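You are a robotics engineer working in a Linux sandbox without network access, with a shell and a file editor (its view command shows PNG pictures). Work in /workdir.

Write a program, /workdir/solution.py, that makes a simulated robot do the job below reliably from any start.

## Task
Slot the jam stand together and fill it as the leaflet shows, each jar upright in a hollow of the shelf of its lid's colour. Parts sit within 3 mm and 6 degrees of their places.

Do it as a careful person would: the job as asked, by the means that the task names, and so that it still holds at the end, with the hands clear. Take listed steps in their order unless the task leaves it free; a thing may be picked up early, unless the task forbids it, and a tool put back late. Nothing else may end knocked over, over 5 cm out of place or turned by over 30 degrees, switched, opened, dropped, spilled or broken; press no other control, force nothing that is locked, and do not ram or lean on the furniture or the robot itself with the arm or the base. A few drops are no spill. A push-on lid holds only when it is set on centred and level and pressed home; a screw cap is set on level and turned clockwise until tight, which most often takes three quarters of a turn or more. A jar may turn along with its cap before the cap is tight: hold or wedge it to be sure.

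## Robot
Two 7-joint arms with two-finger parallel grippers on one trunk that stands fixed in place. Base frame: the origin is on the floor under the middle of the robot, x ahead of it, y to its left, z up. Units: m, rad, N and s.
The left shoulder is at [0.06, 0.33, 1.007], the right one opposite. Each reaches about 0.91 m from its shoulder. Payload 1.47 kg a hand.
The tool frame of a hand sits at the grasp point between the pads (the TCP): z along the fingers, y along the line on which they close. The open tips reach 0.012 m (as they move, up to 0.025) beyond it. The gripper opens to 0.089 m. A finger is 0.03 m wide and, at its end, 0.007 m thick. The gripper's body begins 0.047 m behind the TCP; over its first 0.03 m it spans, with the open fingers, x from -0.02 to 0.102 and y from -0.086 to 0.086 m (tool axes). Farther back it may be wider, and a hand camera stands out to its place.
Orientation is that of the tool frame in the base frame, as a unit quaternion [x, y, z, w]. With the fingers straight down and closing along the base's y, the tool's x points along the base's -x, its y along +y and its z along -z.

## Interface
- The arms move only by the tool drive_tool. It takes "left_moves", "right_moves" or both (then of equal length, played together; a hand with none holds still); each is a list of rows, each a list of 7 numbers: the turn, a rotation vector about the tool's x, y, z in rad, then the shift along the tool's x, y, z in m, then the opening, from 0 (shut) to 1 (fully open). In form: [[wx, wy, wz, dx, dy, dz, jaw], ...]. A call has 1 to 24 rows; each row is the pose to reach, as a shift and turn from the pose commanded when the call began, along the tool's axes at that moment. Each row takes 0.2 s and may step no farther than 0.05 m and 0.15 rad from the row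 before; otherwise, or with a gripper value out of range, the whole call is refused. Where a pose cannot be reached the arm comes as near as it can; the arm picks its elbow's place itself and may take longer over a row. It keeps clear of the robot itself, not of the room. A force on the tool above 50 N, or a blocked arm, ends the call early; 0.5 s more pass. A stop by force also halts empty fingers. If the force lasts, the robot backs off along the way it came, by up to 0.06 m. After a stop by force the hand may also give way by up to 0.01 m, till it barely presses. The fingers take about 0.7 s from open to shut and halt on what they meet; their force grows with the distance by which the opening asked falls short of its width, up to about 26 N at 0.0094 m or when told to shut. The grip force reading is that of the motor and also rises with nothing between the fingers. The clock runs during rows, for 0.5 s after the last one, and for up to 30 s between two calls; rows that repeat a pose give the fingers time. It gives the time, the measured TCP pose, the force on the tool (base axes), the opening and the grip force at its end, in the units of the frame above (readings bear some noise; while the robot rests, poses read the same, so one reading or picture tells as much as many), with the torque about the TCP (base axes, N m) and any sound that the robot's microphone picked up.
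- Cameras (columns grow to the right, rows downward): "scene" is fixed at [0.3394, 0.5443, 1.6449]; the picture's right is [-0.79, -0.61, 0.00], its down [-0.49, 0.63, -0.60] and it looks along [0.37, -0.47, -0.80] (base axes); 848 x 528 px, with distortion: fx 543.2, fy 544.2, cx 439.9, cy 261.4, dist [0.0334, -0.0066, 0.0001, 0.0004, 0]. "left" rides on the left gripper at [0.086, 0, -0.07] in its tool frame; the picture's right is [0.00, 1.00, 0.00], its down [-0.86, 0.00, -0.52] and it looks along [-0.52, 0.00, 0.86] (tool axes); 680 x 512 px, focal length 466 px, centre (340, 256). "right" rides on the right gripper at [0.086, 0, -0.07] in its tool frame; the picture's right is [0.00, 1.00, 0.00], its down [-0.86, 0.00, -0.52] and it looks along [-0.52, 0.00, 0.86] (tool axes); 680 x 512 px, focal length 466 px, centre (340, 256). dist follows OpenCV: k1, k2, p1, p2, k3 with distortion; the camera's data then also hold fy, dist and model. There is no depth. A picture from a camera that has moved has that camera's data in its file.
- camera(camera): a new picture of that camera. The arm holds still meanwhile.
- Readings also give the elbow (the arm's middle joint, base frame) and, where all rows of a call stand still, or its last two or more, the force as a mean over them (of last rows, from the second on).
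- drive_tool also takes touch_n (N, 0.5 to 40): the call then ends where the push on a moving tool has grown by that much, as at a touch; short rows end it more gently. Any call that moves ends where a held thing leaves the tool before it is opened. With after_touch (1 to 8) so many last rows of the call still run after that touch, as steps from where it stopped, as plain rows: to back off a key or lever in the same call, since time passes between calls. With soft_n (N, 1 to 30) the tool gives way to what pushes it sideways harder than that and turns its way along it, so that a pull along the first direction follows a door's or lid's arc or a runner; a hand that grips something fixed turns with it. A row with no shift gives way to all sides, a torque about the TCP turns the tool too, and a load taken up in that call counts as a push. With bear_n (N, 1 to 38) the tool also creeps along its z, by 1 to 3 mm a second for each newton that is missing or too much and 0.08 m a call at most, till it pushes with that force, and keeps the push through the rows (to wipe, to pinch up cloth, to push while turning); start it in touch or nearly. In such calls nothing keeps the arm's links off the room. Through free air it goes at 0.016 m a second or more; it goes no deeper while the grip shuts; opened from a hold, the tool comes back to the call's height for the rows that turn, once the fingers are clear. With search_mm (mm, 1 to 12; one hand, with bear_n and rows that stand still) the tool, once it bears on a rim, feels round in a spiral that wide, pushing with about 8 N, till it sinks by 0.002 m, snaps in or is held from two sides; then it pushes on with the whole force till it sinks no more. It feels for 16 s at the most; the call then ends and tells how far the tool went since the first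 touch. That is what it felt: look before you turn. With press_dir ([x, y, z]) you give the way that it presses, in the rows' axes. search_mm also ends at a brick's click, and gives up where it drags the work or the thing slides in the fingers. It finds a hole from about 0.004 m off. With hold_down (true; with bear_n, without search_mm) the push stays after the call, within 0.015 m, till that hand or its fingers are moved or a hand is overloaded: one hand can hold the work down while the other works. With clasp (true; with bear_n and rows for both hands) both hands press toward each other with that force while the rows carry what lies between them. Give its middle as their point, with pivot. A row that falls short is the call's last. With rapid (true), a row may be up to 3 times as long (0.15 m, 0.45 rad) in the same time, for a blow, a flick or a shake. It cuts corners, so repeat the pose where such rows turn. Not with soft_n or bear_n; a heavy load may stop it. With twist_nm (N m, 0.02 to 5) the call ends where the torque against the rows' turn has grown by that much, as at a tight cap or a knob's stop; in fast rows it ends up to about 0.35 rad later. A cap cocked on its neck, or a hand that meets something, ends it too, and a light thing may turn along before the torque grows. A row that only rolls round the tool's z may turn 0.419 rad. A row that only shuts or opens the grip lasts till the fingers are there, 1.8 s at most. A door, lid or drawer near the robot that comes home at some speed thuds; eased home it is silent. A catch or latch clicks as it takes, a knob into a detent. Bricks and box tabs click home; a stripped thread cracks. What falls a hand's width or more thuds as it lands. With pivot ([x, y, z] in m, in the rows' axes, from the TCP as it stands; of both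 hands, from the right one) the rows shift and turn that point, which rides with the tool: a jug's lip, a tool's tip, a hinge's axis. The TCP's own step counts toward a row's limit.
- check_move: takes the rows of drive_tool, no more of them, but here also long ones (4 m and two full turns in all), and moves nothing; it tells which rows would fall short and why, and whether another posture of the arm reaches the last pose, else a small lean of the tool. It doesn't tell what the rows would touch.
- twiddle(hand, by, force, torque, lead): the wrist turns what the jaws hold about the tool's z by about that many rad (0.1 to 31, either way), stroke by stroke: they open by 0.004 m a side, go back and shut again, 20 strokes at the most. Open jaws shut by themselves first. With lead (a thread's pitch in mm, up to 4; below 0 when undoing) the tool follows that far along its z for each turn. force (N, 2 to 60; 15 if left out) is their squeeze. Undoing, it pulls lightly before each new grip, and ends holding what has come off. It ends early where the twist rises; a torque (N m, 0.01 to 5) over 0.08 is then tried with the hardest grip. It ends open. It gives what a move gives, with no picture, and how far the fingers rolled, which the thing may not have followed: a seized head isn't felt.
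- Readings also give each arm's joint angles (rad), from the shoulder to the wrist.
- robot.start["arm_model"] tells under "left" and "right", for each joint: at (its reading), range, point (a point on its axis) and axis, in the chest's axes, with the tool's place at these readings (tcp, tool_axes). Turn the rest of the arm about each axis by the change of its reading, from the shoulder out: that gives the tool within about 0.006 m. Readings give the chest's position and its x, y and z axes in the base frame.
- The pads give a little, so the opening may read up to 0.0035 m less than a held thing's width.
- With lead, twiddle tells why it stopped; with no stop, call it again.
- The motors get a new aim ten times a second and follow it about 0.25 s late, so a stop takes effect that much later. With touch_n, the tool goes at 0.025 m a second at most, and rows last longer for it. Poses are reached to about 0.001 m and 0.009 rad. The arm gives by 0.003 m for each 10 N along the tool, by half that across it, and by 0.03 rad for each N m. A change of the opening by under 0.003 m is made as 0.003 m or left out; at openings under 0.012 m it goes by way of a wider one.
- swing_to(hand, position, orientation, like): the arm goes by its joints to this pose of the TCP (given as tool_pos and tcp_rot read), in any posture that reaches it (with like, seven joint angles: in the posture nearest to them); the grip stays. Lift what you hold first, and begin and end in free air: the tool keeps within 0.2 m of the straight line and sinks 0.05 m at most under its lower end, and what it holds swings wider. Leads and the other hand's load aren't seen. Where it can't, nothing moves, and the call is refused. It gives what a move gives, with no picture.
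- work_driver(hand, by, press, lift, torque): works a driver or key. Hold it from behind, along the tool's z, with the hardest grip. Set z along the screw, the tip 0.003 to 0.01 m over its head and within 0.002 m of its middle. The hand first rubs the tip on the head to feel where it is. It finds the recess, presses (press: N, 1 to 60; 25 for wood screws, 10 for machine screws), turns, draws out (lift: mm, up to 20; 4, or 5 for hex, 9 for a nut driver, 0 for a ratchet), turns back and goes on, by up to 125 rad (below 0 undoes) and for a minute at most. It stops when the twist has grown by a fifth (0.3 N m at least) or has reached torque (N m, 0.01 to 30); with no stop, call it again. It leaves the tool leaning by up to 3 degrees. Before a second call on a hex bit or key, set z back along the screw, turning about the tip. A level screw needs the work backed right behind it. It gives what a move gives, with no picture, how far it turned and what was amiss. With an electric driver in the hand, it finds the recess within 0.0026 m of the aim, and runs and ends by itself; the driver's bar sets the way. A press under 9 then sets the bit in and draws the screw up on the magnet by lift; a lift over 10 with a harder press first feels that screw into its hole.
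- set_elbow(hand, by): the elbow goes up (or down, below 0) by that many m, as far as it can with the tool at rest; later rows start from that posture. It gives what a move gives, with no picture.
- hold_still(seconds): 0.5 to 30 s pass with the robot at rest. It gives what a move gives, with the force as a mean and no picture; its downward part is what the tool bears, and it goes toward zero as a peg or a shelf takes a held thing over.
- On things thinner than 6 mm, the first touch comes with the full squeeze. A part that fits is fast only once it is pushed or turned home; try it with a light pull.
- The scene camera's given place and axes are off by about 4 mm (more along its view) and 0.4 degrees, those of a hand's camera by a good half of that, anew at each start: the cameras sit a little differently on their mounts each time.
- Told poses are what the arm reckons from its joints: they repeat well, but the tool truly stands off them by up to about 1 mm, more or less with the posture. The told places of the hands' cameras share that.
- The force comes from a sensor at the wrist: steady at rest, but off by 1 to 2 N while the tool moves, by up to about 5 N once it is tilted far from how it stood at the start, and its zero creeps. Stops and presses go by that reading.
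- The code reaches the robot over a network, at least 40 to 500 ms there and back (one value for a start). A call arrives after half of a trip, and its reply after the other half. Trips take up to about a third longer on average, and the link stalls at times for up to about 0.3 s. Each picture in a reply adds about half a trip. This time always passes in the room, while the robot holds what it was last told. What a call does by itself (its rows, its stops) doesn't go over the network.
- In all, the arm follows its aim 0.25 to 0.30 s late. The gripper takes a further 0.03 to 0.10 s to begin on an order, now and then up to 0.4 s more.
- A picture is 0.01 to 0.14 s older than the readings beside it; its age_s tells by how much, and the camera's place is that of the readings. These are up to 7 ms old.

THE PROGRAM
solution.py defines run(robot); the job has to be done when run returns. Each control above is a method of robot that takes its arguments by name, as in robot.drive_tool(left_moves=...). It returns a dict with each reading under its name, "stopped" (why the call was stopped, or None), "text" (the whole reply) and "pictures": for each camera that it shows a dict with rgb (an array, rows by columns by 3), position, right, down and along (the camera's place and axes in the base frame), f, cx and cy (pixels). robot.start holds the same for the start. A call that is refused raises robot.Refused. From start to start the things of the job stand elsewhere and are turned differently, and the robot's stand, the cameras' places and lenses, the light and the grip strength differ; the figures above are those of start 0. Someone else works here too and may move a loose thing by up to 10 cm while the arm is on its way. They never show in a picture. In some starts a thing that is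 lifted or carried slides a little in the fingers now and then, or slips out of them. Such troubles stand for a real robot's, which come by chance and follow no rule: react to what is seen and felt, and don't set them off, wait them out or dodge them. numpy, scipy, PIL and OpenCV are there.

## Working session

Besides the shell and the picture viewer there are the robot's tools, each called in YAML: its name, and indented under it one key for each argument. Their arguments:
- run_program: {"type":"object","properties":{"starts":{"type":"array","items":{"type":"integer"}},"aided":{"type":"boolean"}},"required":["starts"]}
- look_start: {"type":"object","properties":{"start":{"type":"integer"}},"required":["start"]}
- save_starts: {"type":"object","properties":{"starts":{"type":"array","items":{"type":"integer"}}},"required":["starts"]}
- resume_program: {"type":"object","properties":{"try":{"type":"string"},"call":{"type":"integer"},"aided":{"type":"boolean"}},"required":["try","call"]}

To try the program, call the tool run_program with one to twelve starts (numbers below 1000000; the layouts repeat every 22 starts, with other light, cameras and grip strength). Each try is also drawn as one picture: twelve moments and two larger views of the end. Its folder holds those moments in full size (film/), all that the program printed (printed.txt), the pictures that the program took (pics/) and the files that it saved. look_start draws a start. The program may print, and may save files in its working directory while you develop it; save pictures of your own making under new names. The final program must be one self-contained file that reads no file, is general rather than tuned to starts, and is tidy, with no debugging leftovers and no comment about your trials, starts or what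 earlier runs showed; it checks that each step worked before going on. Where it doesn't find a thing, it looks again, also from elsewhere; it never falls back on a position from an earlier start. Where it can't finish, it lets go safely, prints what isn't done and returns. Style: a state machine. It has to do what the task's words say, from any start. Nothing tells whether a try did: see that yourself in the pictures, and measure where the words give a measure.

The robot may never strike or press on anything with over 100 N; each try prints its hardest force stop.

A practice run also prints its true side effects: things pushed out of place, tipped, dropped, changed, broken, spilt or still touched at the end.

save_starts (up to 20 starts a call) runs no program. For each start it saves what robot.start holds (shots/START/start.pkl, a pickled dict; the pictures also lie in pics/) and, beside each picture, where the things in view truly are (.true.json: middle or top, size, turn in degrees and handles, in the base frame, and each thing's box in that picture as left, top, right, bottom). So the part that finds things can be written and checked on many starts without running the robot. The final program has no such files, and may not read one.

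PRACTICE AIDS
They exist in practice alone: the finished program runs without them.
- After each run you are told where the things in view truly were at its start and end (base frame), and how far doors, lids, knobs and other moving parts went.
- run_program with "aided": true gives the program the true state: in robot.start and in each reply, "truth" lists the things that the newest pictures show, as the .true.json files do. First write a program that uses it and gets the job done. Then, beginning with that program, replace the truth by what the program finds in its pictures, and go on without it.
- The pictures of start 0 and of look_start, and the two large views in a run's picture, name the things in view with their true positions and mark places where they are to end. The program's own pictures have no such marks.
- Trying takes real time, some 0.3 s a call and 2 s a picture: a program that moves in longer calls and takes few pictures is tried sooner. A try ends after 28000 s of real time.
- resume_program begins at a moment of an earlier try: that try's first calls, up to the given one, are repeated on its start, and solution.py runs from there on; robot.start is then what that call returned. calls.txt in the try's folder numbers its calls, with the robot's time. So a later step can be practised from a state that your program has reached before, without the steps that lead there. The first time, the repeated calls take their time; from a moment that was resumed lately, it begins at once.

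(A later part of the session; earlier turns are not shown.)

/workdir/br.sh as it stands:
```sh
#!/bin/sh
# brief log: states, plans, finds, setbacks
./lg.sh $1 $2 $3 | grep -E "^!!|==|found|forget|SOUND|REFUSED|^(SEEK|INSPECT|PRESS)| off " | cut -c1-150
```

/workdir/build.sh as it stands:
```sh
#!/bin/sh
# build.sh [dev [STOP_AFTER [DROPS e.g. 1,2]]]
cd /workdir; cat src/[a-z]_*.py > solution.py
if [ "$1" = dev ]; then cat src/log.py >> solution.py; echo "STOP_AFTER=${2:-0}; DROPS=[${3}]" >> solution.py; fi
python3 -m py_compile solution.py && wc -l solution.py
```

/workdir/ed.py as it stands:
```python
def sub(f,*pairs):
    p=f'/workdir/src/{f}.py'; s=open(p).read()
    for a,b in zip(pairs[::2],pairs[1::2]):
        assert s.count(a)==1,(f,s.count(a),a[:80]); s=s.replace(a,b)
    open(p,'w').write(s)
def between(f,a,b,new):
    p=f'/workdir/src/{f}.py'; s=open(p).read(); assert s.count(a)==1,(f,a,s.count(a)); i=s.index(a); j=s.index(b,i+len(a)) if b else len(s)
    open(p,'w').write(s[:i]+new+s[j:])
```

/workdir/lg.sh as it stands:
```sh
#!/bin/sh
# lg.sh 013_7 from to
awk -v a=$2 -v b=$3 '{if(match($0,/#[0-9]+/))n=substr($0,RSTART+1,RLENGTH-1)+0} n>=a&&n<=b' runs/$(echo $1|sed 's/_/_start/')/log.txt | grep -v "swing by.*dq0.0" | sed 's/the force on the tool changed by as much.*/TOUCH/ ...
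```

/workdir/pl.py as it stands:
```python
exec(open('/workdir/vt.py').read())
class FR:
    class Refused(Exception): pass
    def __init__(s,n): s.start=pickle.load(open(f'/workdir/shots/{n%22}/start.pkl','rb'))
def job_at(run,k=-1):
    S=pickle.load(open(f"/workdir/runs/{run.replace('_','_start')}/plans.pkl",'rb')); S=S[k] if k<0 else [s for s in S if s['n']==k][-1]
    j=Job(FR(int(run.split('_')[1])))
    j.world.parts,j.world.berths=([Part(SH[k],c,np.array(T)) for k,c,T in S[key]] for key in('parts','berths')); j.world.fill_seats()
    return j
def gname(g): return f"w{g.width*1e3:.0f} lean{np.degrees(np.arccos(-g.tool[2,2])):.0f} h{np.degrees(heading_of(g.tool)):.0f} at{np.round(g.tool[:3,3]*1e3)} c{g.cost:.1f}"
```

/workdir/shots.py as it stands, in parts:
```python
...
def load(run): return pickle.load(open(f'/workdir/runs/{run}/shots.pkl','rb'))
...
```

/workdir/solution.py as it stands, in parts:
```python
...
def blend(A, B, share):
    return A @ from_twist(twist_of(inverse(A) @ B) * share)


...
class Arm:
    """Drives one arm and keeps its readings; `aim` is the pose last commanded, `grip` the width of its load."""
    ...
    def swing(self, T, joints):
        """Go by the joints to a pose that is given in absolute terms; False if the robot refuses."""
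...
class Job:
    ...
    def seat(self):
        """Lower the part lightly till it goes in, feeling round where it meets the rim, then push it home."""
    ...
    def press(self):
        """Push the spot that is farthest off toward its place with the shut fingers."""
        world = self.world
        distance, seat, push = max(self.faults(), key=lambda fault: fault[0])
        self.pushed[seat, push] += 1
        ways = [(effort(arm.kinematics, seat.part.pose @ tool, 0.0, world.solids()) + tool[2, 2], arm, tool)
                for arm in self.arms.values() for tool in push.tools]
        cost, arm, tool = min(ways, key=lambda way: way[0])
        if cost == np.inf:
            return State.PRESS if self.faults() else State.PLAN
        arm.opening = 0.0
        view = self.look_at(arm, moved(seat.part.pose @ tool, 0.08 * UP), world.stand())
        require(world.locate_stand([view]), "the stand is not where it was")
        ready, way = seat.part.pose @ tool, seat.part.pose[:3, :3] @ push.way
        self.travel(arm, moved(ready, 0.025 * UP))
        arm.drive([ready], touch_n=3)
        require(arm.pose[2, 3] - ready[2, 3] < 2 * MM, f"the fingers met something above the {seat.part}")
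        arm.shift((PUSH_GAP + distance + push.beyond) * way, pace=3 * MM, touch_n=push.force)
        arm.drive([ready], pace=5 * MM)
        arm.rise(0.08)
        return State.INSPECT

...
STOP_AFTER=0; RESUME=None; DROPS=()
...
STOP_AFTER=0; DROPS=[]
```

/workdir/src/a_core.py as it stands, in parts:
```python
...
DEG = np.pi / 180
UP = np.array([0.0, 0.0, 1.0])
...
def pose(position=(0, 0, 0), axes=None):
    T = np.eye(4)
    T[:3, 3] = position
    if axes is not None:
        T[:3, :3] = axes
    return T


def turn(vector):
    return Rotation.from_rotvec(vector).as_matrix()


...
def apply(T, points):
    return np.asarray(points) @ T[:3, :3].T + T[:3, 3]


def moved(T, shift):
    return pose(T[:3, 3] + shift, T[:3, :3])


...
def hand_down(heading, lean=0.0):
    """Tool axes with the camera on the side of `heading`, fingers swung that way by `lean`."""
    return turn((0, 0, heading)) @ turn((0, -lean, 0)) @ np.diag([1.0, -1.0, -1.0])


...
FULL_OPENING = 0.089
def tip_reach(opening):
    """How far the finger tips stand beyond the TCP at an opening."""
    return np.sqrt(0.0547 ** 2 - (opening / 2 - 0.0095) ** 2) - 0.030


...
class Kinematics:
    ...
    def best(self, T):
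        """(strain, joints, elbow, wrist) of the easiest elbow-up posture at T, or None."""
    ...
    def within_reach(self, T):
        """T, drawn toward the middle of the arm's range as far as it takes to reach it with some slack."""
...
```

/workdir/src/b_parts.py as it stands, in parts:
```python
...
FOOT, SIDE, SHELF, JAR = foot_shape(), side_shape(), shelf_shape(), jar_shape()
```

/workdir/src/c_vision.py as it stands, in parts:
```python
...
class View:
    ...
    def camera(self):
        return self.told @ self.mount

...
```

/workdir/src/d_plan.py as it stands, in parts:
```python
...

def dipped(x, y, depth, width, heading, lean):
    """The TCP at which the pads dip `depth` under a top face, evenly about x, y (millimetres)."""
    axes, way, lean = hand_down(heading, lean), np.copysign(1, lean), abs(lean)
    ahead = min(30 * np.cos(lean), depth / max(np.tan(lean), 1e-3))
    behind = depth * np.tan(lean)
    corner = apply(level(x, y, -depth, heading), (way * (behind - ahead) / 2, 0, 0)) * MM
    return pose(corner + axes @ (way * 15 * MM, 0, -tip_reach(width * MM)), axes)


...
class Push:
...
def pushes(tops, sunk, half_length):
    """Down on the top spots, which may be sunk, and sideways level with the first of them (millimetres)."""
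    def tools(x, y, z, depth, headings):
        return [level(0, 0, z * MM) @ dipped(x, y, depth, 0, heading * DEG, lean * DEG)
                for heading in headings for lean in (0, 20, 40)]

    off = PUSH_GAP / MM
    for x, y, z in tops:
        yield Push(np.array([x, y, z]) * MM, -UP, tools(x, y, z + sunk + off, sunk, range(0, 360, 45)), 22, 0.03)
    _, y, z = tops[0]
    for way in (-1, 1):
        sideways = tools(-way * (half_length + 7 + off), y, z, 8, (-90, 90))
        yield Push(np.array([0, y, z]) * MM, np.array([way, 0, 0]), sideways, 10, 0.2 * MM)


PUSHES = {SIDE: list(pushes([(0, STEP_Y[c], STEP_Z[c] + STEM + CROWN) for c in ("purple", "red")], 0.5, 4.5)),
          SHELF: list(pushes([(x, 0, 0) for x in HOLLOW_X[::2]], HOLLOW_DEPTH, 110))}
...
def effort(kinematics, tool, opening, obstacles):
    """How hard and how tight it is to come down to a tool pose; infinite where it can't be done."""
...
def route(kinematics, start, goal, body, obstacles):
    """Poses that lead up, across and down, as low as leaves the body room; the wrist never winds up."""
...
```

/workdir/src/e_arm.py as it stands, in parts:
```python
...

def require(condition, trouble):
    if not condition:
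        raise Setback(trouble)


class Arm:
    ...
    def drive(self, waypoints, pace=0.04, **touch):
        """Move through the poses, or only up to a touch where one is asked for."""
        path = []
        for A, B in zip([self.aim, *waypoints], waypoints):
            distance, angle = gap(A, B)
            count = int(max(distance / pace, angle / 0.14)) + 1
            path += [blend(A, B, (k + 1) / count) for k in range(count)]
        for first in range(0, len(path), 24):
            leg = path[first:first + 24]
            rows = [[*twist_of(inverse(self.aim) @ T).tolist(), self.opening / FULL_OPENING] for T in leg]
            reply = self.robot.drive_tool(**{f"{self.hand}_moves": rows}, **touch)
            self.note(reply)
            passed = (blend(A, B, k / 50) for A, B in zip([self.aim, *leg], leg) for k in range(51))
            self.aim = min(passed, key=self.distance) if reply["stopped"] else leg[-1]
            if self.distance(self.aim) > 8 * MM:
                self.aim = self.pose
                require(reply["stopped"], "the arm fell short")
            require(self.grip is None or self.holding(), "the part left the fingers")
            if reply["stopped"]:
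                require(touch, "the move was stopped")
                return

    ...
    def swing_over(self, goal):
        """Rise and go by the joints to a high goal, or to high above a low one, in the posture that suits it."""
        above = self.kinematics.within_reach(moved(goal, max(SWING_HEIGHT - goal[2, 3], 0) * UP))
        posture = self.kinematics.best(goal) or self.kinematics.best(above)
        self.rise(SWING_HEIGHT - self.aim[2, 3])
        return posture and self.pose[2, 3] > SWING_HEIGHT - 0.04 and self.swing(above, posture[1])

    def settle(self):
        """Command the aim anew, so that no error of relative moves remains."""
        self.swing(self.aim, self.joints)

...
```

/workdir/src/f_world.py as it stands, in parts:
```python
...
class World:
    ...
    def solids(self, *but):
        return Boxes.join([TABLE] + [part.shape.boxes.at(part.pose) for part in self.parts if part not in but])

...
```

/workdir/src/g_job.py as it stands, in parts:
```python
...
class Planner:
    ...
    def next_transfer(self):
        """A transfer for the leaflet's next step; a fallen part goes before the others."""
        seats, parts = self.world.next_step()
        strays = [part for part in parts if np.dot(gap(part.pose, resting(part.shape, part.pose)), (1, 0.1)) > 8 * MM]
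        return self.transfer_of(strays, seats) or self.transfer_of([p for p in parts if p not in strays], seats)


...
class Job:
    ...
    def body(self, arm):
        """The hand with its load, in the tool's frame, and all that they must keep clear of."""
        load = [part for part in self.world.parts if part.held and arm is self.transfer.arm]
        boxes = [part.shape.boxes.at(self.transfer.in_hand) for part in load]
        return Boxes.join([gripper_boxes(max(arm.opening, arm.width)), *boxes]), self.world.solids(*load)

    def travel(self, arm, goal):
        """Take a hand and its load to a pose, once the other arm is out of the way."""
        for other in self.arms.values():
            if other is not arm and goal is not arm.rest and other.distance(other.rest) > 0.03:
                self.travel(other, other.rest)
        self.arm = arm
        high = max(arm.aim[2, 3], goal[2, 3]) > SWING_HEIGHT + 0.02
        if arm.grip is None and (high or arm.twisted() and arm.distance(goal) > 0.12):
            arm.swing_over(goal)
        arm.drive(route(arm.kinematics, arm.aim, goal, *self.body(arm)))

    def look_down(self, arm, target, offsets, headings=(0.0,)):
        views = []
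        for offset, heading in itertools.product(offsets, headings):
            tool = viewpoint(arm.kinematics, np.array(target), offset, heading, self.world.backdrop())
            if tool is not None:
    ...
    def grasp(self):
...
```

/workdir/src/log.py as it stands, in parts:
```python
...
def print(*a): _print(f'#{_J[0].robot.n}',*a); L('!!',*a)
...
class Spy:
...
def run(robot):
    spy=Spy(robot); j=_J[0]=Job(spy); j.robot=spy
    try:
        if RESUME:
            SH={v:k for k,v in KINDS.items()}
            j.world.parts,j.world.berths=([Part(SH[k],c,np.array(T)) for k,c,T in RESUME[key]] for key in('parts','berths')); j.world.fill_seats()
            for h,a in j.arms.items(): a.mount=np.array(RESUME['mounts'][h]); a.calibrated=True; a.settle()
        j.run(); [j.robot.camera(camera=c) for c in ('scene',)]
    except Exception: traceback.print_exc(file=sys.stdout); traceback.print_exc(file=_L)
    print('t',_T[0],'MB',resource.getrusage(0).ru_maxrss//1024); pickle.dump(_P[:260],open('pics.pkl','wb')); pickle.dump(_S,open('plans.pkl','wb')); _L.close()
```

```bash
cd /workdir && python3 - <<'E'
exec(open('/workdir/ed.py').read())
sub('e_arm','''def require(condition, trouble):
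''','''class FellShort(Setback):
    """The arm has not reached a pose in the posture that it came in."""


def require(condition, trouble):
''','''                require(reply["stopped"], "the arm fell short")
''','''                if not reply["stopped"]:
                    raise FellShort("the arm fell short")
''')
sub('g_job','''        arm.drive(route(arm.kinematics, arm.aim, goal, *self.body(arm)))
''','''        try:
            arm.drive(route(arm.kinematics, arm.aim, goal, *self.body(arm)))
        except FellShort:
            arm.swing_over(goal)
            arm.drive(route(arm.kinematics, arm.aim, goal, *self.body(arm)))
''')
sub('d_plan','''def dipped(x, y, depth, width, heading, lean):
    """The TCP at which the pads dip `depth` under a top face, evenly about x, y (millimetres)."""
    axes, way, lean = hand_down(heading, lean), np.copysign(1, lean), abs(lean)
    ahead = min(30 * np.cos(lean), depth / max(np.tan(lean), 1e-3))
    behind = depth * np.tan(lean)
''','''def waterline(depth, lean):
    """How far ahead of its lowest corner, and how far behind it, a dipped pad passes through a top face."""
    return min(30 * np.cos(lean), depth / max(np.tan(lean), 1e-3)), depth * np.tan(lean)


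def dipped(x, y, depth, width, heading, lean):
    """The TCP at which the pads dip `depth` under a top face, evenly about x, y (millimetres)."""
    axes, way = hand_down(heading, lean), np.copysign(1, lean)
    ahead, behind = waterline(depth, abs(lean))
''','''        sideways = tools(-way * (half_length + 7 + off), y, z, 8, (-90, 90))
''','''        sideways = tools(-way * (half_length + 7 + off), y, z, 8, (-90, 90))
        sideways += [dipped(x + way * (18.7 - off - sum(waterline(4.5, lean)) / 2), y, 4.5, 0, np.pi * (way > 0), lean)
                     for x, _, _ in tops for lean in (20 * DEG, 35 * DEG) if sunk]
''','''    """Down on the top spots, which may be sunk, and sideways level with the first of them (millimetres)."""''','''    """Down on the top spots, and sideways level with the first of them or in their hollows (millimetres)."""''')
E
grep -n "def hand_down" -A8 src/a_core.py; grep -n "def shelf" -A22 src/b_parts.py | head -50
cat > tmp/z5.py <<'E'
exec(open('/workdir/pl.py').read())
np.set_printoptions(precision=1,suppress=True)
for p in PUSHES[SHELF][2:]:
    for T in p.tools[6:]:
        t=tip_reach(0); c=np.array([(x,0,z) for x in(-.015,.015) for z in (t,t-.01)]); print(p.way,(apply(T,c)*1e3)[:,[0,2]].ravel())
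j=job_at('018_0',235); W=j.world; s=W.seats[2]
for p in PUSHES[SHELF][2:]:
    print(p.way,[[round(effort(a.kinematics,s.part.pose@T,0.,W.solids())+T[2,2],1) for T in p.tools] for a in j.arms.values()])
E
./build.sh dev; python3 tmp/z5.py | sed 's/np.float64//g'
```

```text
81:def hand_down(heading, lean=0.0):
82-    """Tool axes with the camera on the side of `heading`, fingers swung that way by `lean`."""
83-    return turn((0, 0, heading)) @ turn((0, -lean, 0)) @ np.diag([1.0, -1.0, -1.0])
84-
85-
86-def heading_of(T):
87-    return np.arctan2(T[0, 1], -T[1, 1])
88-
89-
129:def shelf_shape():
130-    """Origin in the middle of the top face, x along its length."""
131-    holes = [marking(rectangle(x, 0, 10.4, 23.4), -1) for x in (-SLOT_X, SLOT_X)]
132-    holes += [slot.at(SHELF_UNDERSIDE) for slot in holes]
133-    holes += [marking(polygon(x, 0, 20, 16), -1, 2.5) for x in HOLLOW_X]
134-    body = prism(rectangle(0, 0, 220, 58, 4), -SHELF_THICKNESS, 0, step=4, rounded=True)
135-    spans = [(-90.8, 90.8, -29, 29), (-110, -101.2, -29, 29), (101.2, 110, -29, 29),
136-             (-110, 110, -29, -11.7), (-110, 110, 11.7, 29)]
137-    return Shape(Edges.join([body, *holes]), Boxes.of([(*span, -SHELF_THICKNESS, 0) for span in spans]), glossy=True)
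138-
139-
140-def jar_shape():
141-    """Origin in the middle of the lid."""
142-    profiles = ((19, -10), (18.7, -1.2), (17.5, 0)), ((17, -JAR_HEIGHT), (18.85, -39), (18.85, -20))
143-    lid, glass = (loft([(polygon(0, 0, radius, 48), z) for radius, z in profile]) for profile in profiles)
144-    skirt = lid.point[:, 2] < -9 * MM
145-    lid.normals[skirt, 1], lid.widths[skirt] = lid.normals[skirt, 0], 1.0
146-    flanks = Edges.join(prism(polygon(0, 0, 18.85, 48), *span, step=5) for span in ((-39, -16), (-10, -1)))
147-    flanks = replace(flanks, widths=flanks.widths / 100).only(flanks.along[:, 2] > 0.9)
148-    edges = [lid, glass.only(glass.point[:, 2] < -30 * MM), flanks, marking(polygon(0, 0, 15.1, 48), 1)]
149-    return Shape(Edges.join(edges), cylinder(19, -JAR_HEIGHT, 0), convex=True)
150-
151-
2010 solution.py
[-1  0  0] [-72.1  -4.5 -75.5   4.9 -43.9   5.8 -47.3  15.2]
[-1  0  0] [-70.5  -4.5 -76.3   3.7 -46.   12.7 -51.7  20.9]
[-1  0  0] [43.9 -4.5 40.5  4.9 72.1  5.8 68.7 15.2]
[-1  0  0] [45.5 -4.5 39.7  3.7 70.  12.7 64.3 20.9]
[1 0 0] [-43.9  -4.5 -40.5   4.9 -72.1   5.8 -68.7  15.2]
[1 0 0] [-45.5  -4.5 -39.7   3.7 -70.   12.7 -64.3  20.9]
[1 0 0] [72.1 -4.5 75.5  4.9 43.9  5.8 47.3 15.2]
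[1 0 0] [70.5 -4.5 76.3  3.7 46.  12.7 51.7 20.9]
[-1  0  0] [[(inf), (inf), (inf), (inf), (inf), (inf), (inf), (inf), (inf), (inf)], [(inf), (inf), (inf), (inf), (inf), (inf), (inf), (inf), (inf), (inf)]]
[1 0 0] [[(-0.5), (-0.4), (-0.2), (-0.5), (-0.1), (inf), (inf), (inf), (inf), (inf)], [(-0.4), (inf), (inf), (-0.4), (-0.4), (-0.2), (inf), (inf), (inf), (inf)]]
```

```bash
cd /workdir && python3 - <<'E'
exec(open('/workdir/ed.py').read())
sub('g_job','''        ways = [(effort(arm.kinematics, seat.part.pose @ tool, 0.0, world.solids()) + tool[2, 2], arm, tool)
''','''        obstacles = world.solids(seat.part) if seat.shape is SHELF else world.solids()
        ways = [(effort(arm.kinematics, seat.part.pose @ tool, 0.0, obstacles) + tool[2, 2], arm, tool)
''')
E
sed -i 's/W.solids())/W.solids(s.part))/' tmp/z5.py; ./build.sh dev 5 1,3,4,5; python3 tmp/z5.py | sed 's/np.float64//g' | tail -2; tail -1 solution.py
```

```text
2011 solution.py
[-1  0  0] [[(inf), (inf), (inf), (inf), (inf), (inf), (-0.8), (-0.6), (inf), (-0.5)], [(inf), (inf), (inf), (inf), (inf), (inf), (-0.7), (-0.6), (inf), (-0.3)]]
[1 0 0] [[(-0.8), (-0.7), (-0.5), (-0.8), (-0.4), (inf), (inf), (inf), (inf), (inf)], [(-0.7), (inf), (inf), (-0.7), (-0.7), (-0.5), (inf), (inf), (inf), (inf)]]
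STOP_AFTER=5; DROPS=[1,3,4,5]
```

```bash
cd /workdir && cat > res.sh <<'E'
#!/bin/sh
# res.sh 017_13 151 [STOP_AFTER [DROPS]] : dev build that resumes the world state logged at that call
./build.sh dev $3 $4
python3 - $1 $2 <<'P' >> solution.py
import pickle,sys
S=pickle.load(open(f"/workdir/runs/{sys.argv[1].replace('_','_start',1)}/plans.pkl",'rb'))
print('RESUME=',repr([s for s in S if s['n']==int(sys.argv[2])][-1]))
P
E
chmod +x res.sh; ./res.sh 017_13 151 3; grep -n "^ *15[01]" runs/017_start13/calls.txt | cut -c1-200; ./br.sh 017_13 100 160
```

```text
2011 solution.py
150:150 286.0 s drive_tool
151:151 286.4 s camera
  off si[1.1 -0.5 0.1]
  == purple shelf left cost 0.5 lean 20 at[-3.3 0.0 16.5] w58 from[582.5 326.4 773.0] to[694.1 25.0 872.5] 
!! CARRY: the part left the fingers
     forget purple shelf [676.3 61.2 932.2]
SEEK #145 t272
     found purple shelf at[592.9 39.9 800.8] z[16.3 40.3 -90.1]
     forget purple shelf [592.8 39.9 800.8]
SEEK #151 t286
     found purple shelf at[592.9 40.0 801.1] z[16.2 40.2 -90.1]
     forget purple shelf [592.9 40.0 801.1]
SEEK #159 t334
```

resume_program:
  try: "017_start13"
  call: 151
  aided: true

```text
start 13: the program crashed; ended at 287 s after 0 calls; force stops 0; side effects: none; picture: runs/019_start13/film.png
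truly, at the start (base frame, m): slate foot middle [0.634, 0.011, 0.76], turned -77.0 degrees; stepped side middle [0.603, 0.249, 0.815], turned -75.0 degrees; stepped side middle [0.615, 0.206, 0.815], turned -75.0 degrees; red jar shelf middle [0.559, 0.411, 0.768], turned 15.0 degrees; red jam jar middle [0.619, -0.171, 0.776], turned -77.0 degrees; red jam jar middle [0.698, -0.272, 0.776], turned -117.0 degrees; red jam jar middle [0.737, -0.203, 0.776], turned -157.0 degrees; orange jar shelf middle [0.535, 0.496, 0.768], turned 15.0 degrees; orange jam jar middle [0.632, -0.228, 0.776], turned -37.0 degrees; orange jam jar middle [0.672, -0.159, 0.776], turned -77.0 degrees; orange jam jar middle [0.751, -0.259, 0.776], turned -117.0 degrees; purple jar shelf middle [0.582, 0.326, 0.768], turned 15.0 degrees; purple jam jar middle [0.646, -0.284, 0.776], turned 3.0 degrees; purple jam jar middle [0.685, -0.215, 0.776], turned -37.0 degrees; purple jam jar middle [0.724, -0.146, 0.776], turned -77.0 degrees; copper hopper middle [0.315, -0.806, 0.773], turned 148.0 degrees
truly, at the end (base frame, m): slate foot middle [0.634, 0.011, 0.76], turned -77.0 degrees; stepped side middle [0.656, -0.083, 0.817], turned -77.0 degrees; stepped side middle [0.612, 0.105, 0.817], turned -77.0 degrees; red jar shelf middle [0.559, 0.411, 0.768], turned 15.0 degrees; red jam jar middle [0.619, -0.171, 0.776], turned -77.0 degrees; red jam jar middle [0.698, -0.272, 0.776], turned -117.0 degrees; red jam jar middle [0.737, -0.203, 0.776], turned -157.0 degrees; orange jar shelf middle [0.535, 0.496, 0.768], turned 15.0 degrees; orange jam jar middle [0.632, -0.228, 0.776], turned -37.0 degrees; orange jam jar middle [0.672, -0.159, 0.776], turned -77.0 degrees; orange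 jam jar middle [0.751, -0.259, 0.776], turned -117.0 degrees; purple jar shelf middle [0.592, 0.038, 0.805], turned -44.0 degrees; purple jam jar middle [0.646, -0.284, 0.776], turned 3.0 degrees; purple jam jar middle [0.685, -0.215, 0.776], turned -37.0 degrees; purple jam jar middle [0.724, -0.146, 0.776], turned -77.0 degrees; ribbed parts board middle [0.572, 0.363, 0.759], turned -75.0 degrees
Traceback (most recent call last):
  File "solution.py", line 2002, in run
    spy=Spy(robot); j=_J[0]=Job(spy); j.robot=spy
                            ~~~^^^^^
  File "solution.py", line 1508, in __init__
    self.arms = {hand: Arm(robot, hand) for hand in ("left", "right")}
                       ~~~^^^^^^^^^^^^^
  File "solution.py", line 949, in __init__
    self.first_view = View(robot.start["pictures"][hand])
                           ~~~~~~~~~~~~~~~~~~~~~~~^^^^^^
KeyError: 'right'
```

```bash
cd /workdir && python3 - <<'E'
exec(open('/workdir/ed.py').read())
sub('log','''    spy=Spy(robot); j=''','''    if RESUME: robot.start['pictures']={c:robot.camera(camera=c)['pictures'][c] for c in ('left','right')}
    spy=Spy(robot); j=''','a.calibrated=True; a.settle()','a.calibrated=True; a.opening=min(a.width,FULL_OPENING); a.settle()')
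E
./res.sh 017_13 151 3
```

```text
2012 solution.py
```

resume_program:
  try: "017_start13"
  call: 151
  aided: true

```text
start 13: the program ran to its end; ended at 779 s after 128 calls; force stops 0; side effects: rack shelf blueberry on the floor; picture: runs/020_start13/film.png
truly, at the start (base frame, m): slate foot middle [0.634, 0.011, 0.76], turned -77.0 degrees; stepped side middle [0.603, 0.249, 0.815], turned -75.0 degrees; stepped side middle [0.615, 0.206, 0.815], turned -75.0 degrees; red jar shelf middle [0.559, 0.411, 0.768], turned 15.0 degrees; red jam jar middle [0.619, -0.171, 0.776], turned -77.0 degrees; red jam jar middle [0.698, -0.272, 0.776], turned -117.0 degrees; red jam jar middle [0.737, -0.203, 0.776], turned -157.0 degrees; orange jar shelf middle [0.535, 0.496, 0.768], turned 15.0 degrees; orange jam jar middle [0.632, -0.228, 0.776], turned -37.0 degrees; orange jam jar middle [0.672, -0.159, 0.776], turned -77.0 degrees; orange jam jar middle [0.751, -0.259, 0.776], turned -117.0 degrees; purple jar shelf middle [0.582, 0.326, 0.768], turned 15.0 degrees; purple jam jar middle [0.646, -0.284, 0.776], turned 3.0 degrees; purple jam jar middle [0.685, -0.215, 0.776], turned -37.0 degrees; purple jam jar middle [0.724, -0.146, 0.776], turned -77.0 degrees; copper hopper middle [0.315, -0.806, 0.773], turned 148.0 degrees
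truly, at the end (base frame, m): slate foot middle [0.634, 0.011, 0.76], turned -77.0 degrees; stepped side middle [0.656, -0.083, 0.817], turned -77.0 degrees; stepped side middle [0.612, 0.105, 0.816], turned -77.0 degrees; red jar shelf middle [0.559, 0.411, 0.768], turned 15.0 degrees; red jam jar middle [0.619, -0.171, 0.776], turned -77.0 degrees; red jam jar middle [0.698, -0.272, 0.776], turned -117.0 degrees; red jam jar middle [0.737, -0.203, 0.776], turned -157.0 degrees; orange jar shelf middle [0.535, 0.496, 0.768], turned 15.0 degrees; orange jam jar middle [0.632, -0.228, 0.776], turned -37.0 degrees; orange jam jar middle [0.672, -0.159, 0.776], turned -77.0 degrees; orange jam jar middle [0.751, -0.259, 0.776], turned -117.0 degrees; purple jar shelf middle [0.362, -0.085, 0.005], turned 4.0 degrees; purple jam jar middle [0.646, -0.284, 0.776], turned 3.0 degrees; purple jam jar middle [0.685, -0.215, 0.776], turned -37.0 degrees; purple jam jar middle [0.724, -0.146, 0.776], turned -77.0 degrees
#31 CARRY: the arm fell short
#34 CARRY: the arm fell short
#37 CARRY: the arm fell short
#40 CARRY: the arm fell short
#99 SEEK: the arm fell short
#125 Not done: still to be put in: purple shelf, orange shelf, red shelf, purple jar, purple jar, purple jar, orange jar, orange jar, orange jar, red jar, red jar, red jar
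#126 t 778.0 MB 208
```

```bash
cd /workdir && ./lg.sh 020_13 0 50 | cut -c1-220
```

```text
SURVEY #2 t290
  mounts ['[1.8 4.0 2.3 -1.5 -0.6 1.3]', '[-2.6 0.9 -7.4 -0.7 -2.8 -2.1]']
PLAN #2 t290
  == purple shelf right cost 2.7 lean 180 at[30.0 -0.0 -22.6] w58 from[592.8 39.9 800.8] to[559.7 16.9 1168.1] PASS lean 20 at[-3.3 0.0 16.5]
APPROACH #2 t290
  #3 t293 l n4  at[592.8 192.1 1100.3] err[-0.5 -0.6 0.3] F[-0.7 0.1 -0.6] w88.4  
  #4 t298 l swing by[-262.7 387.5 49.8] dq2.8 off0.0 
  #5 t300 l n5  at[330.1 579.7 1150.2] err[0.1 -0.3 0.2] F[-0.5 0.2 0.3] w88.4  
  #6 t303 r swing by[207.7 561.8 -50.3] dq1.9 off0.5 
  #7 t307 r n14  at[537.8 -18.2 916.2] err[-0.1 0.4 -0.7] F[0.4 -0.1 0.6] w70.0  [0.1 0.2 0.5 2.1 0.4 0.5 -2.1]
  #9 pic 0 right
     fit shelf n145 s0.98 d[0.1 -0.0 0.9 -0.7 -0.6 -0.2]
  #10 t312 r n12  at[603.7 5.5 836.4] err[-0.1 0.2 -0.1] F[0.8 -0.1 0.6] w70.0  [0.1 0.6 0.4 1.9 0.2 0.4 -2.1]
  #11 pic 1 right
     fit shelf n114 s0.97 d[0.0 0.2 -0.1 0.1 0.2 0.1]
GRASP #11 t312
  #12 t314 r n2 T3 at[610.3 10.4 816.0] err[0.0 -0.5 -0.1] F[0.6 0.4 0.7] w70.0  
  #13 t316 r n2  at[610.1 10.4 816.2] err[-0.2 -0.5 0.1] F[0.7 0.8 0.9] w58.0  
  #14 pic 2 right
     fit shelf n50 s0.96 d[0.4 1.0 2.4 -0.4 0.2 0.2]
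  #15 t319 r n1  at[610.1 10.5 836.3] err[-0.2 -0.4 0.2] F[0.6 -0.1 -0.2] w58.0  
HAND_OVER #15 t319
  #16 t321 r n9  at[609.9 10.8 1099.6] err[-0.4 -0.1 -0.4] F[0.5 -0.2 -0.2] w58.0  [0.1 0.3 0.4 1.4 0.2 1.1 -1.9]
  #17 t323 l n2  at[330.1 579.7 1150.2] err[0.1 -0.3 0.2] F[-0.5 0.3 0.3] w69.7  
  #18 t326 r swing by[-70.8 -22.1 52.0] dq1.2 off0.0 
  #19 t329 l swing by[244.7 -438.2 30.5] dq2.1 off0.1 
  #20 pic 3 left
     fit shelf n251 s0.84 d[-3.0 14.2 2.0 1.0 -1.5 -3.5]
  #21 t332 l n1 T5 at[568.1 99.1 1174.3] err[-0.3 0.1 -0.4] F[-0.5 0.4 -0.1] w69.7  
  #22 pic 4 left
     fit shelf n254 s0.77 d[0.1 -1.2 2.3 0.2 0.4 0.7]
  #23 t338 l n1 T5 at[559.2 30.1 1167.5] err[-0.2 -0.4 0.2] F[-0.5 0.3 0.0] w69.7  
  #24 t339 l n2  at[559.5 31.2 1167.1] err[0.1 0.7 -0.2] F[0.7 1.8 0.3] w58.0  
  #25 t341 r n2  at[539.5 -10.9 1151.1] err[-0.1 0.3 -0.2] F[0.0 -0.1 0.7] w70.4  
  #26 t343 r n1  at[553.9 -120.4 1164.2] err[0.2 -0.9 0.3] F[0.2 0.1 0.1] w70.4  
  #27 t346 r swing by[-225.1 -460.0 -14.2] dq1.2 off0.0 
  #28 REFUSED swing_to it found no way there; nothing moved
CARRY #28 t346
  #29 t350 l n41  at[511.1 73.6 1167.4] err[-176.9 46.7 217.9] F[-0.8 0.1 -0.6] w58.0  [0.0 0.9 0.5 0.5 0.7 2.3 2.2]
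  #30 REFUSED swing_to it found no way there; nothing moved
  #31 t353 l n40  at[487.4 89.3 1166.7] err[-200.6 62.4 217.2] F[-0.8 0.2 -0.3] w58.0  [0.0 0.9 0.5 0.4 0.6 2.4 2.2]
!! CARRY: the arm fell short
RECOVER #31 t353
CARRY #31 t353
  #32 t354 l n41  at[487.5 89.3 1166.8] err[-200.5 62.4 217.3] F[-0.8 0.1 -0.4] w58.0  [0.0 0.9 0.5 0.4 0.6 2.4 2.2]
  #33 REFUSED swing_to it found no way there; nothing moved
  #34 t356 l n41  at[487.6 89.3 1166.7] err[-200.4 62.4 217.2] F[-0.7 0.2 -0.1] w58.0  [0.0 0.9 0.5 0.4 0.6 2.4 2.2]
!! CARRY: the arm fell short
RECOVER #34 t356
CARRY #34 t356
  #35 t358 l n41  at[487.6 89.3 1166.7] err[-205.3 61.2 217.2] F[-0.5 0.2 -0.6] w58.0  [0.0 0.9 0.5 0.4 0.6 2.4 2.2]
  #36 REFUSED swing_to it found no way there; nothing moved
  #37 t360 l n41  at[487.5 89.3 1166.7] err[-205.4 61.2 217.2] F[-0.8 0.2 -0.3] w58.0  [0.0 0.9 0.5 0.4 0.6 2.4 2.2]
!! CARRY: the arm fell short
RECOVER #37 t360
CARRY #37 t360
  #38 t362 l n41  at[487.6 89.3 1166.7] err[-205.3 61.2 217.2] F[-0.9 0.1 -0.4] w58.0  [0.0 0.9 0.5 0.4 0.6 2.4 2.2]
  #39 REFUSED swing_to it found no way there; nothing moved
  #40 t364 l n41  at[487.5 89.3 1166.7] err[-205.4 61.2 217.2] F[-0.7 0.1 -0.5] w58.0  [0.0 0.9 0.5 0.4 0.6 2.4 2.2]
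!! CARRY: the arm fell short
RECOVER #40 t364
  #41 t365 l n2  at[487.6 89.3 1166.7] err[0.1 0.0 0.0] F[-0.6 0.0 -0.3] w58.0  
  #42 t379 l n1 T3 at[487.4 90.7 855.9] err[-0.1 1.4 105.9] F[-0.9 0.4 0.3] w58.0  TOUCH
  #43 SOUND ['heard: thud, thud']
  #43 t380 l n2  at[487.5 90.6 855.9] err[-0.0 1.3 -0.2] F[-0.6 0.5 0.2] w70.4  
  #44 t382 l n3  at[487.9 90.3 936.0] err[0.4 1.0 -0.1] F[-0.7 0.2 -0.1] w70.4  
     forget purple shelf [474.7 80.0 1159.3]
SEEK #44 t382
  #46 t392 l n23  at[451.3 -32.9 1010.6] err[-0.3 0.5 -0.6] F[0.1 0.7 0.1] w88.7  [0.4 0.1 0.6 1.8 -0.6 1.2 0.5]
  #47 pic 5 left
  #48 t396 l n13  at[353.2 59.8 986.6] err[-0.3 1.3 -0.5] F[-0.3 0.3 0.2] w88.7  [0.3 -0.7 0.6 2.8 -0.6 0.3 0.8]
  #49 pic 6 left
  #50 t400 l n15  at[442.2 186.1 986.8] err[0.1 0.7 0.2] F[-0.5 0.1 -0.1] w88.7  [1.0 -0.8 -0.9 2.8 -0.3 0.3 -0.1]
```

View /workdir/runs/020_start13/film.png

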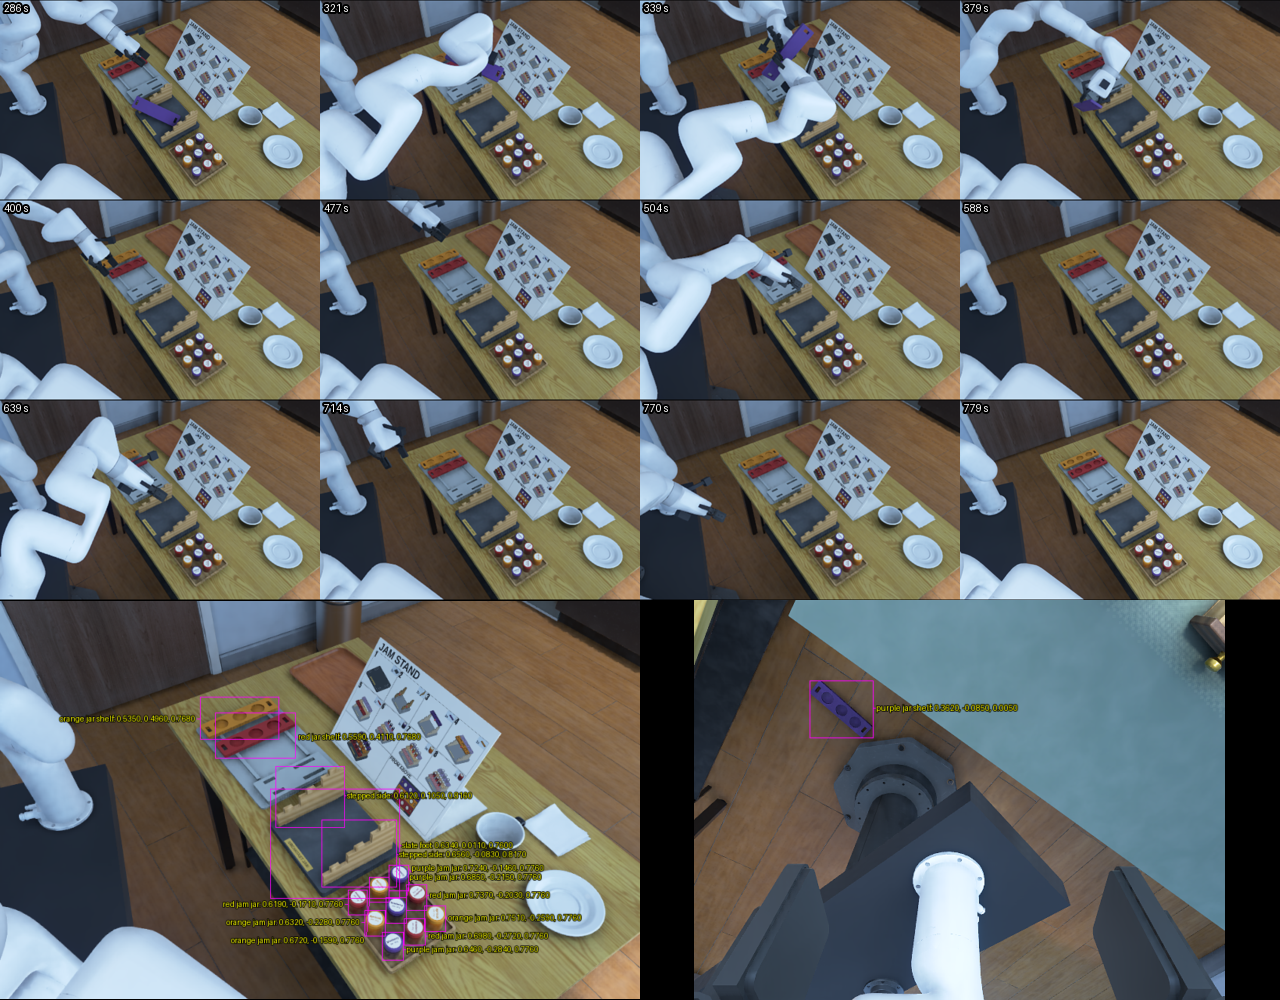

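```bash
cd /workdir && grep -c REFUSED runs/01[5-8]*/log.txt | grep -v ":0"; grep -h " swing by" runs/018*/log.txt | grep -v "by\[-\?0\.[0-9] " | grep -v "dq0.0" | wc -l; ./lg.sh 018_0 233 239 | grep -v fit | cut -c1-200; cat > tmp/z6.py <<'E'
exec(open('/workdir/pl.py').read())
np.set_printoptions(precision=2,suppress=True)
j=job_at('017_13',151); t=j.planner.next_transfer(); k=t.onward; K=k.arm.kinematics
m=FR(13).start['arm_model']['left']; 
def fk(q):
    T=pose(m['tcp'],np.array(m['tool_axes']).T)
    for i in range(6,-1,-1):
        p=np.array(m['point'][i]); T=pose(p,turn(np.array(m['axis'][i])*(q[i]-m['at'][i])))@pose(-p)@T
    return moved(T,(0,0,1.007))
A=k.start@k.grasp.tool; G=k.end@k.grasp.tool; B=K.within_reach(moved(G,(1.1-G[2,3])*UP))
qa,qb=K.best(A)[1],K.best(B)[1]; print(A,B,qa,qb,K.best(G)[1],K.range.T,sep='\n')
for s in np.linspace(0,1,9): print(fk(qa+s*(qb-qa))[:3,2:].T.ravel())
E
python3 tmp/z6.py
```

```text
runs/016_start19/log.txt:1
runs/017_start17/log.txt:1
runs/018_start0/log.txt:1
runs/018_start1/log.txt:2
287
  #233 t398 r swing by[94.6 93.4 -0.4] dq1.4 off0.2 
  #234 t400 r n7  at[688.0 35.3 1053.9] err[-0.2 -0.2 0.7] F[0.4 -0.3 0.4] w88.8  
  #235 pic 51 right
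  off si[5.4 -0.4 0.0] si[5.1 -0.2 -0.1] sh[4.6 -0.1 0.2] sh[3.3 -0.2 0.1]
PRESS #235 t400
!! press [('4.6', 'purple shelf', -1)]
PRESS #235 t400
!! press [('4.6', 'purple shelf', -1)]
PRESS #235 t400
!! press [('4.6', 'purple shelf', -1)]
PLAN #235 t400
  == red shelf left cost 2.9 lean 45 at[-6.7 -24.0 22.7] w10 from[740.0 330.5 773.2] to[729.1 -130.4 816.2] 
APPROACH #235 t400
  #236 t409 r n2  at[687.9 35.1 1099.6] err[-0.3 -0.4 -0.4] F[0.3 -0.4 0.1] w88.8  
  #237 REFUSED swing_to it found no way there; nothing moved
  #239 t419 r n43  at[329.5 -580.1 1150.0] err[-0.5 -0.1 0.0] F[-0.1 -0.2 0.5] w88.8  [0.6 -0.6 -0.8 1.8 -0.5 1.8 0.4]
[[-0.75  0.64 -0.13  0.56]
 [ 0.17 -0.   -0.98  0.03]
 [-0.63 -0.77 -0.11  1.17]
 [ 0.    0.    0.    1.  ]]
[[ 0.21 -0.97  0.08  0.68]
 [-0.92 -0.23 -0.33  0.04]
 [ 0.34  0.   -0.94  1.1 ]
 [ 0.    0.    0.    1.  ]]
[-0.61  0.32  0.85  1.73  1.27  1.37  2.1 ]
[ 0.17  0.71  0.39  0.77  0.02  1.48 -0.9 ]
[ 0.27  0.74  0.14  1.29  0.24  0.93 -1.1 ]
[[-3.05 -2.02 -3.05 -0.05 -3.05 -1.66 -3.05]
 [ 3.05  2.06  3.05  3.16  3.05  3.11  3.05]]
[-0.13 -0.98 -0.11  0.56  0.03  1.17]
[-0.19 -0.96 -0.23  0.56  0.03  1.16]
[-0.22 -0.91 -0.35  0.57  0.03  1.15]
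[-0.23 -0.85 -0.47  0.58  0.03  1.14]
[-0.21 -0.77 -0.6   0.6   0.03  1.13]
[-0.17 -0.68 -0.71  0.62  0.03  1.12]
[-0.1  -0.58 -0.81  0.64  0.03  1.11]
[-0.02 -0.46 -0.89  0.66  0.03  1.1 ]
[ 0.08 -0.33 -0.94  0.68  0.04  1.1 ]
```

```bash
cd /workdir && grep -n "swing" runs/020_start13/calls.txt | sed -n '1,200p' | awk '$2>320 && $2<352'; grep -B3 -A1 REFUSED runs/018_start1/log.txt runs/017_start17/log.txt runs/016_start19/log.txt | grep -v "fit\|pic" | cut -d/ -f3- | cut -c1-170
```

```text
171:171 325.7 s swing_to
172:172 329.2 s swing_to
180:180 345.9 s swing_to
log.txt-  #34 t80 l n4  at[380.4 323.1 1100.1] err[-0.3 -0.0 0.1] F[0.3 0.2 -0.6] w88.7  
log.txt-  #35 t83 l swing by[-50.6 257.7 49.7] dq1.0 off0.0 
log.txt-  #36 t84 l n5  at[329.8 580.2 1150.1] err[-0.2 0.2 0.1] F[0.6 0.3 -0.2] w88.7  
log.txt:  #37 REFUSED swing_to it found no way there; nothing moved
log.txt-  #37 t84 r swing by[0.0 0.0 0.0] dq0.0 off1.9 
--
log.txt-  #326 t577 r n2  at[427.1 75.4 1099.8] err[-0.0 -0.3 -0.2] F[-0.8 -0.6 -0.7] w88.4  
log.txt-  #327 t580 r swing by[-96.1 -654.5 50.9] dq1.5 off0.0 
log.txt-  #328 t583 r n5  at[329.6 -580.0 1149.7] err[-0.4 0.0 -0.3] F[-0.5 -0.3 -0.3] w88.4  
log.txt:  #329 REFUSED swing_to it found no way there; nothing moved
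log.txt-  #329 t583 l swing by[0.0 0.0 0.0] dq0.0 off1.7 
--
log.txt-  #207 t424 l n1  at[521.0 384.5 809.2] err[-0.0 -0.2 0.3] F[0.3 0.1 -0.8] w78.5  
log.txt-CARRY #207 t424
log.txt:  #208 REFUSED drive_tool the rows must be a list of 1 to 24 entries
log.txt-  #208 t424 l n36  at[521.0 384.5 809.2] err[-34.0 384.7 -83.3] F[0.3 0.1 -0.8] w78.5  [0.6 0.4 -0.6 2.1 -0.4 0.9 2.1]
--
log.txt-  #945 t4460 l n4  at[416.0 148.2 1100.1] err[-0.1 -0.4 0.1] F[0.7 -0.1 -0.9] w88.7  
log.txt-  #946 t4464 l swing by[-86.0 432.0 49.6] dq2.3 off0.0 
log.txt-  #947 t4466 l n5  at[330.1 580.2 1149.6] err[0.1 0.2 -0.4] F[0.5 -1.1 -0.6] w88.7  
log.txt:  #948 REFUSED swing_to it found no way there; nothing moved
log.txt-  #948 t4466 r swing by[0.0 0.0 0.0] dq0.0 off2.3 
```

```bash
cd /workdir && ./build.sh && cat >> solution.py <<'E'

def run(robot):
    np.set_printoptions(precision=2,suppress=True)
    robot.start['pictures']={c:robot.camera(camera=c)['pictures'][c] for c in ('left','right')}
    a=Arm(robot,'left'); K=a.kinematics; a.opening=0.048
    A=a.pose.copy(); qa=np.array(a.joints); print(qa,K.best(A)[1])
    B=pose((.68,.04,1.1),Rotation.from_matrix([[.21,-.97,.08],[-.92,-.23,-.33],[.34,0,-.94]]).as_matrix())
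    for dx in (0,-.02,-.05,-.1,-.2):
        T=moved(B,(dx,0,0)); b=K.best(T) or K.best(moved(T,(-.02,0,0)))
        ok=a.swing(T,b[1]); print(dx,ok,b[1],np.array(a.joints))
        if ok: print(' back',a.swing(A,qa))
    for s in (.25,.5,.75,1):
        T=K.within_reach(blend(A,B,s)); b=K.best(T)
        if b: print('step',s,a.swing(T,b[1]),b[1],np.array(a.joints))
E
```

```text
1912 solution.py
```

resume_program:
  try: "020_start13"
  call: 180
  aided: true

```text
start 13: the program ran to its end; ended at 351 s after 11 calls; force stops 0; side effects: rack shelf blueberry is still touched; picture: runs/021_start13/film.png
truly, at the start (base frame, m): slate foot middle [0.634, 0.011, 0.76], turned -77.0 degrees; stepped side middle [0.603, 0.249, 0.815], turned -75.0 degrees; stepped side middle [0.615, 0.206, 0.815], turned -75.0 degrees; red jar shelf middle [0.559, 0.411, 0.768], turned 15.0 degrees; red jam jar middle [0.619, -0.171, 0.776], turned -77.0 degrees; red jam jar middle [0.698, -0.272, 0.776], turned -117.0 degrees; red jam jar middle [0.737, -0.203, 0.776], turned -157.0 degrees; orange jar shelf middle [0.535, 0.496, 0.768], turned 15.0 degrees; orange jam jar middle [0.632, -0.228, 0.776], turned -37.0 degrees; orange jam jar middle [0.672, -0.159, 0.776], turned -77.0 degrees; orange jam jar middle [0.751, -0.259, 0.776], turned -117.0 degrees; purple jar shelf middle [0.582, 0.326, 0.768], turned 15.0 degrees; purple jam jar middle [0.646, -0.284, 0.776], turned 3.0 degrees; purple jam jar middle [0.685, -0.215, 0.776], turned -37.0 degrees; purple jam jar middle [0.724, -0.146, 0.776], turned -77.0 degrees; copper hopper middle [0.315, -0.806, 0.773], turned 148.0 degrees
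truly, at the end (base frame, m): slate foot middle [0.634, 0.011, 0.76], turned -77.0 degrees; stepped side middle [0.656, -0.083, 0.817], turned -77.0 degrees; stepped side middle [0.612, 0.105, 0.816], turned -77.0 degrees; red jar shelf middle [0.559, 0.411, 0.768], turned 15.0 degrees; red jam jar middle [0.619, -0.171, 0.776], turned -77.0 degrees; red jam jar middle [0.698, -0.272, 0.776], turned -117.0 degrees; red jam jar middle [0.737, -0.203, 0.776], turned -157.0 degrees; orange jar shelf middle [0.535, 0.496, 0.768], turned 15.0 degrees; orange jam jar middle [0.632, -0.228, 0.776], turned -37.0 degrees; orange jam jar middle [0.672, -0.159, 0.776], turned -77.0 degrees; orange jam jar middle [0.751, -0.259, 0.776], turned -117.0 degrees; purple jar shelf middle [0.56, 0.009, 1.167], turned -167.0 degrees; purple jam jar middle [0.646, -0.284, 0.776], turned 3.0 degrees; purple jam jar middle [0.685, -0.215, 0.776], turned -37.0 degrees; purple jam jar middle [0.724, -0.146, 0.776], turned -77.0 degrees
[-0.25  0.24  0.41  1.74  1.4   1.47  2.07] [-0.68  0.34  0.95  1.75  1.25  1.33  2.1 ]
0 False [ 0.22  0.58  0.22  0.95  0.16  1.41 -0.95] [-0.25  0.24  0.41  1.74  1.4   1.47  2.07]
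-0.02 False [ 0.22  0.58  0.22  0.95  0.16  1.41 -0.95] [-0.25  0.24  0.41  1.74  1.4   1.47  2.07]
-0.05 False [ 0.34  0.43  0.04  1.18  0.27  1.34 -1.  ] [-0.25  0.24  0.41  1.74  1.4   1.47  2.07]
-0.1 False [ 0.42  0.23 -0.02  1.45  0.3   1.26 -1.  ] [-0.25  0.24  0.41  1.74  1.4   1.47  2.07]
-0.2 False [ 0.84 -0.09 -0.33  1.85  0.24  1.16 -0.9 ] [-0.25  0.24  0.41  1.74  1.4   1.47  2.07]
step 0.25 False [-0.99  1.22  1.79  2.   -0.37  0.43 -2.6 ] [-0.25  0.24  0.41  1.74  1.4   1.47  2.07]
step 0.5 False [-1.02  0.57  1.61  1.93  0.2   0.39 -2.25] [-0.25  0.24  0.41  1.74  1.4   1.47  2.07]
step 0.75 False [ 0.33  0.22  0.02  1.57  0.53  0.85 -1.75] [-0.25  0.24  0.41  1.74  1.4   1.47  2.07]
step 1 False [ 0.15  0.7   0.41  0.79  0.01  1.47 -0.9 ] [-0.25  0.24  0.41  1.74  1.4   1.47  2.07]
```

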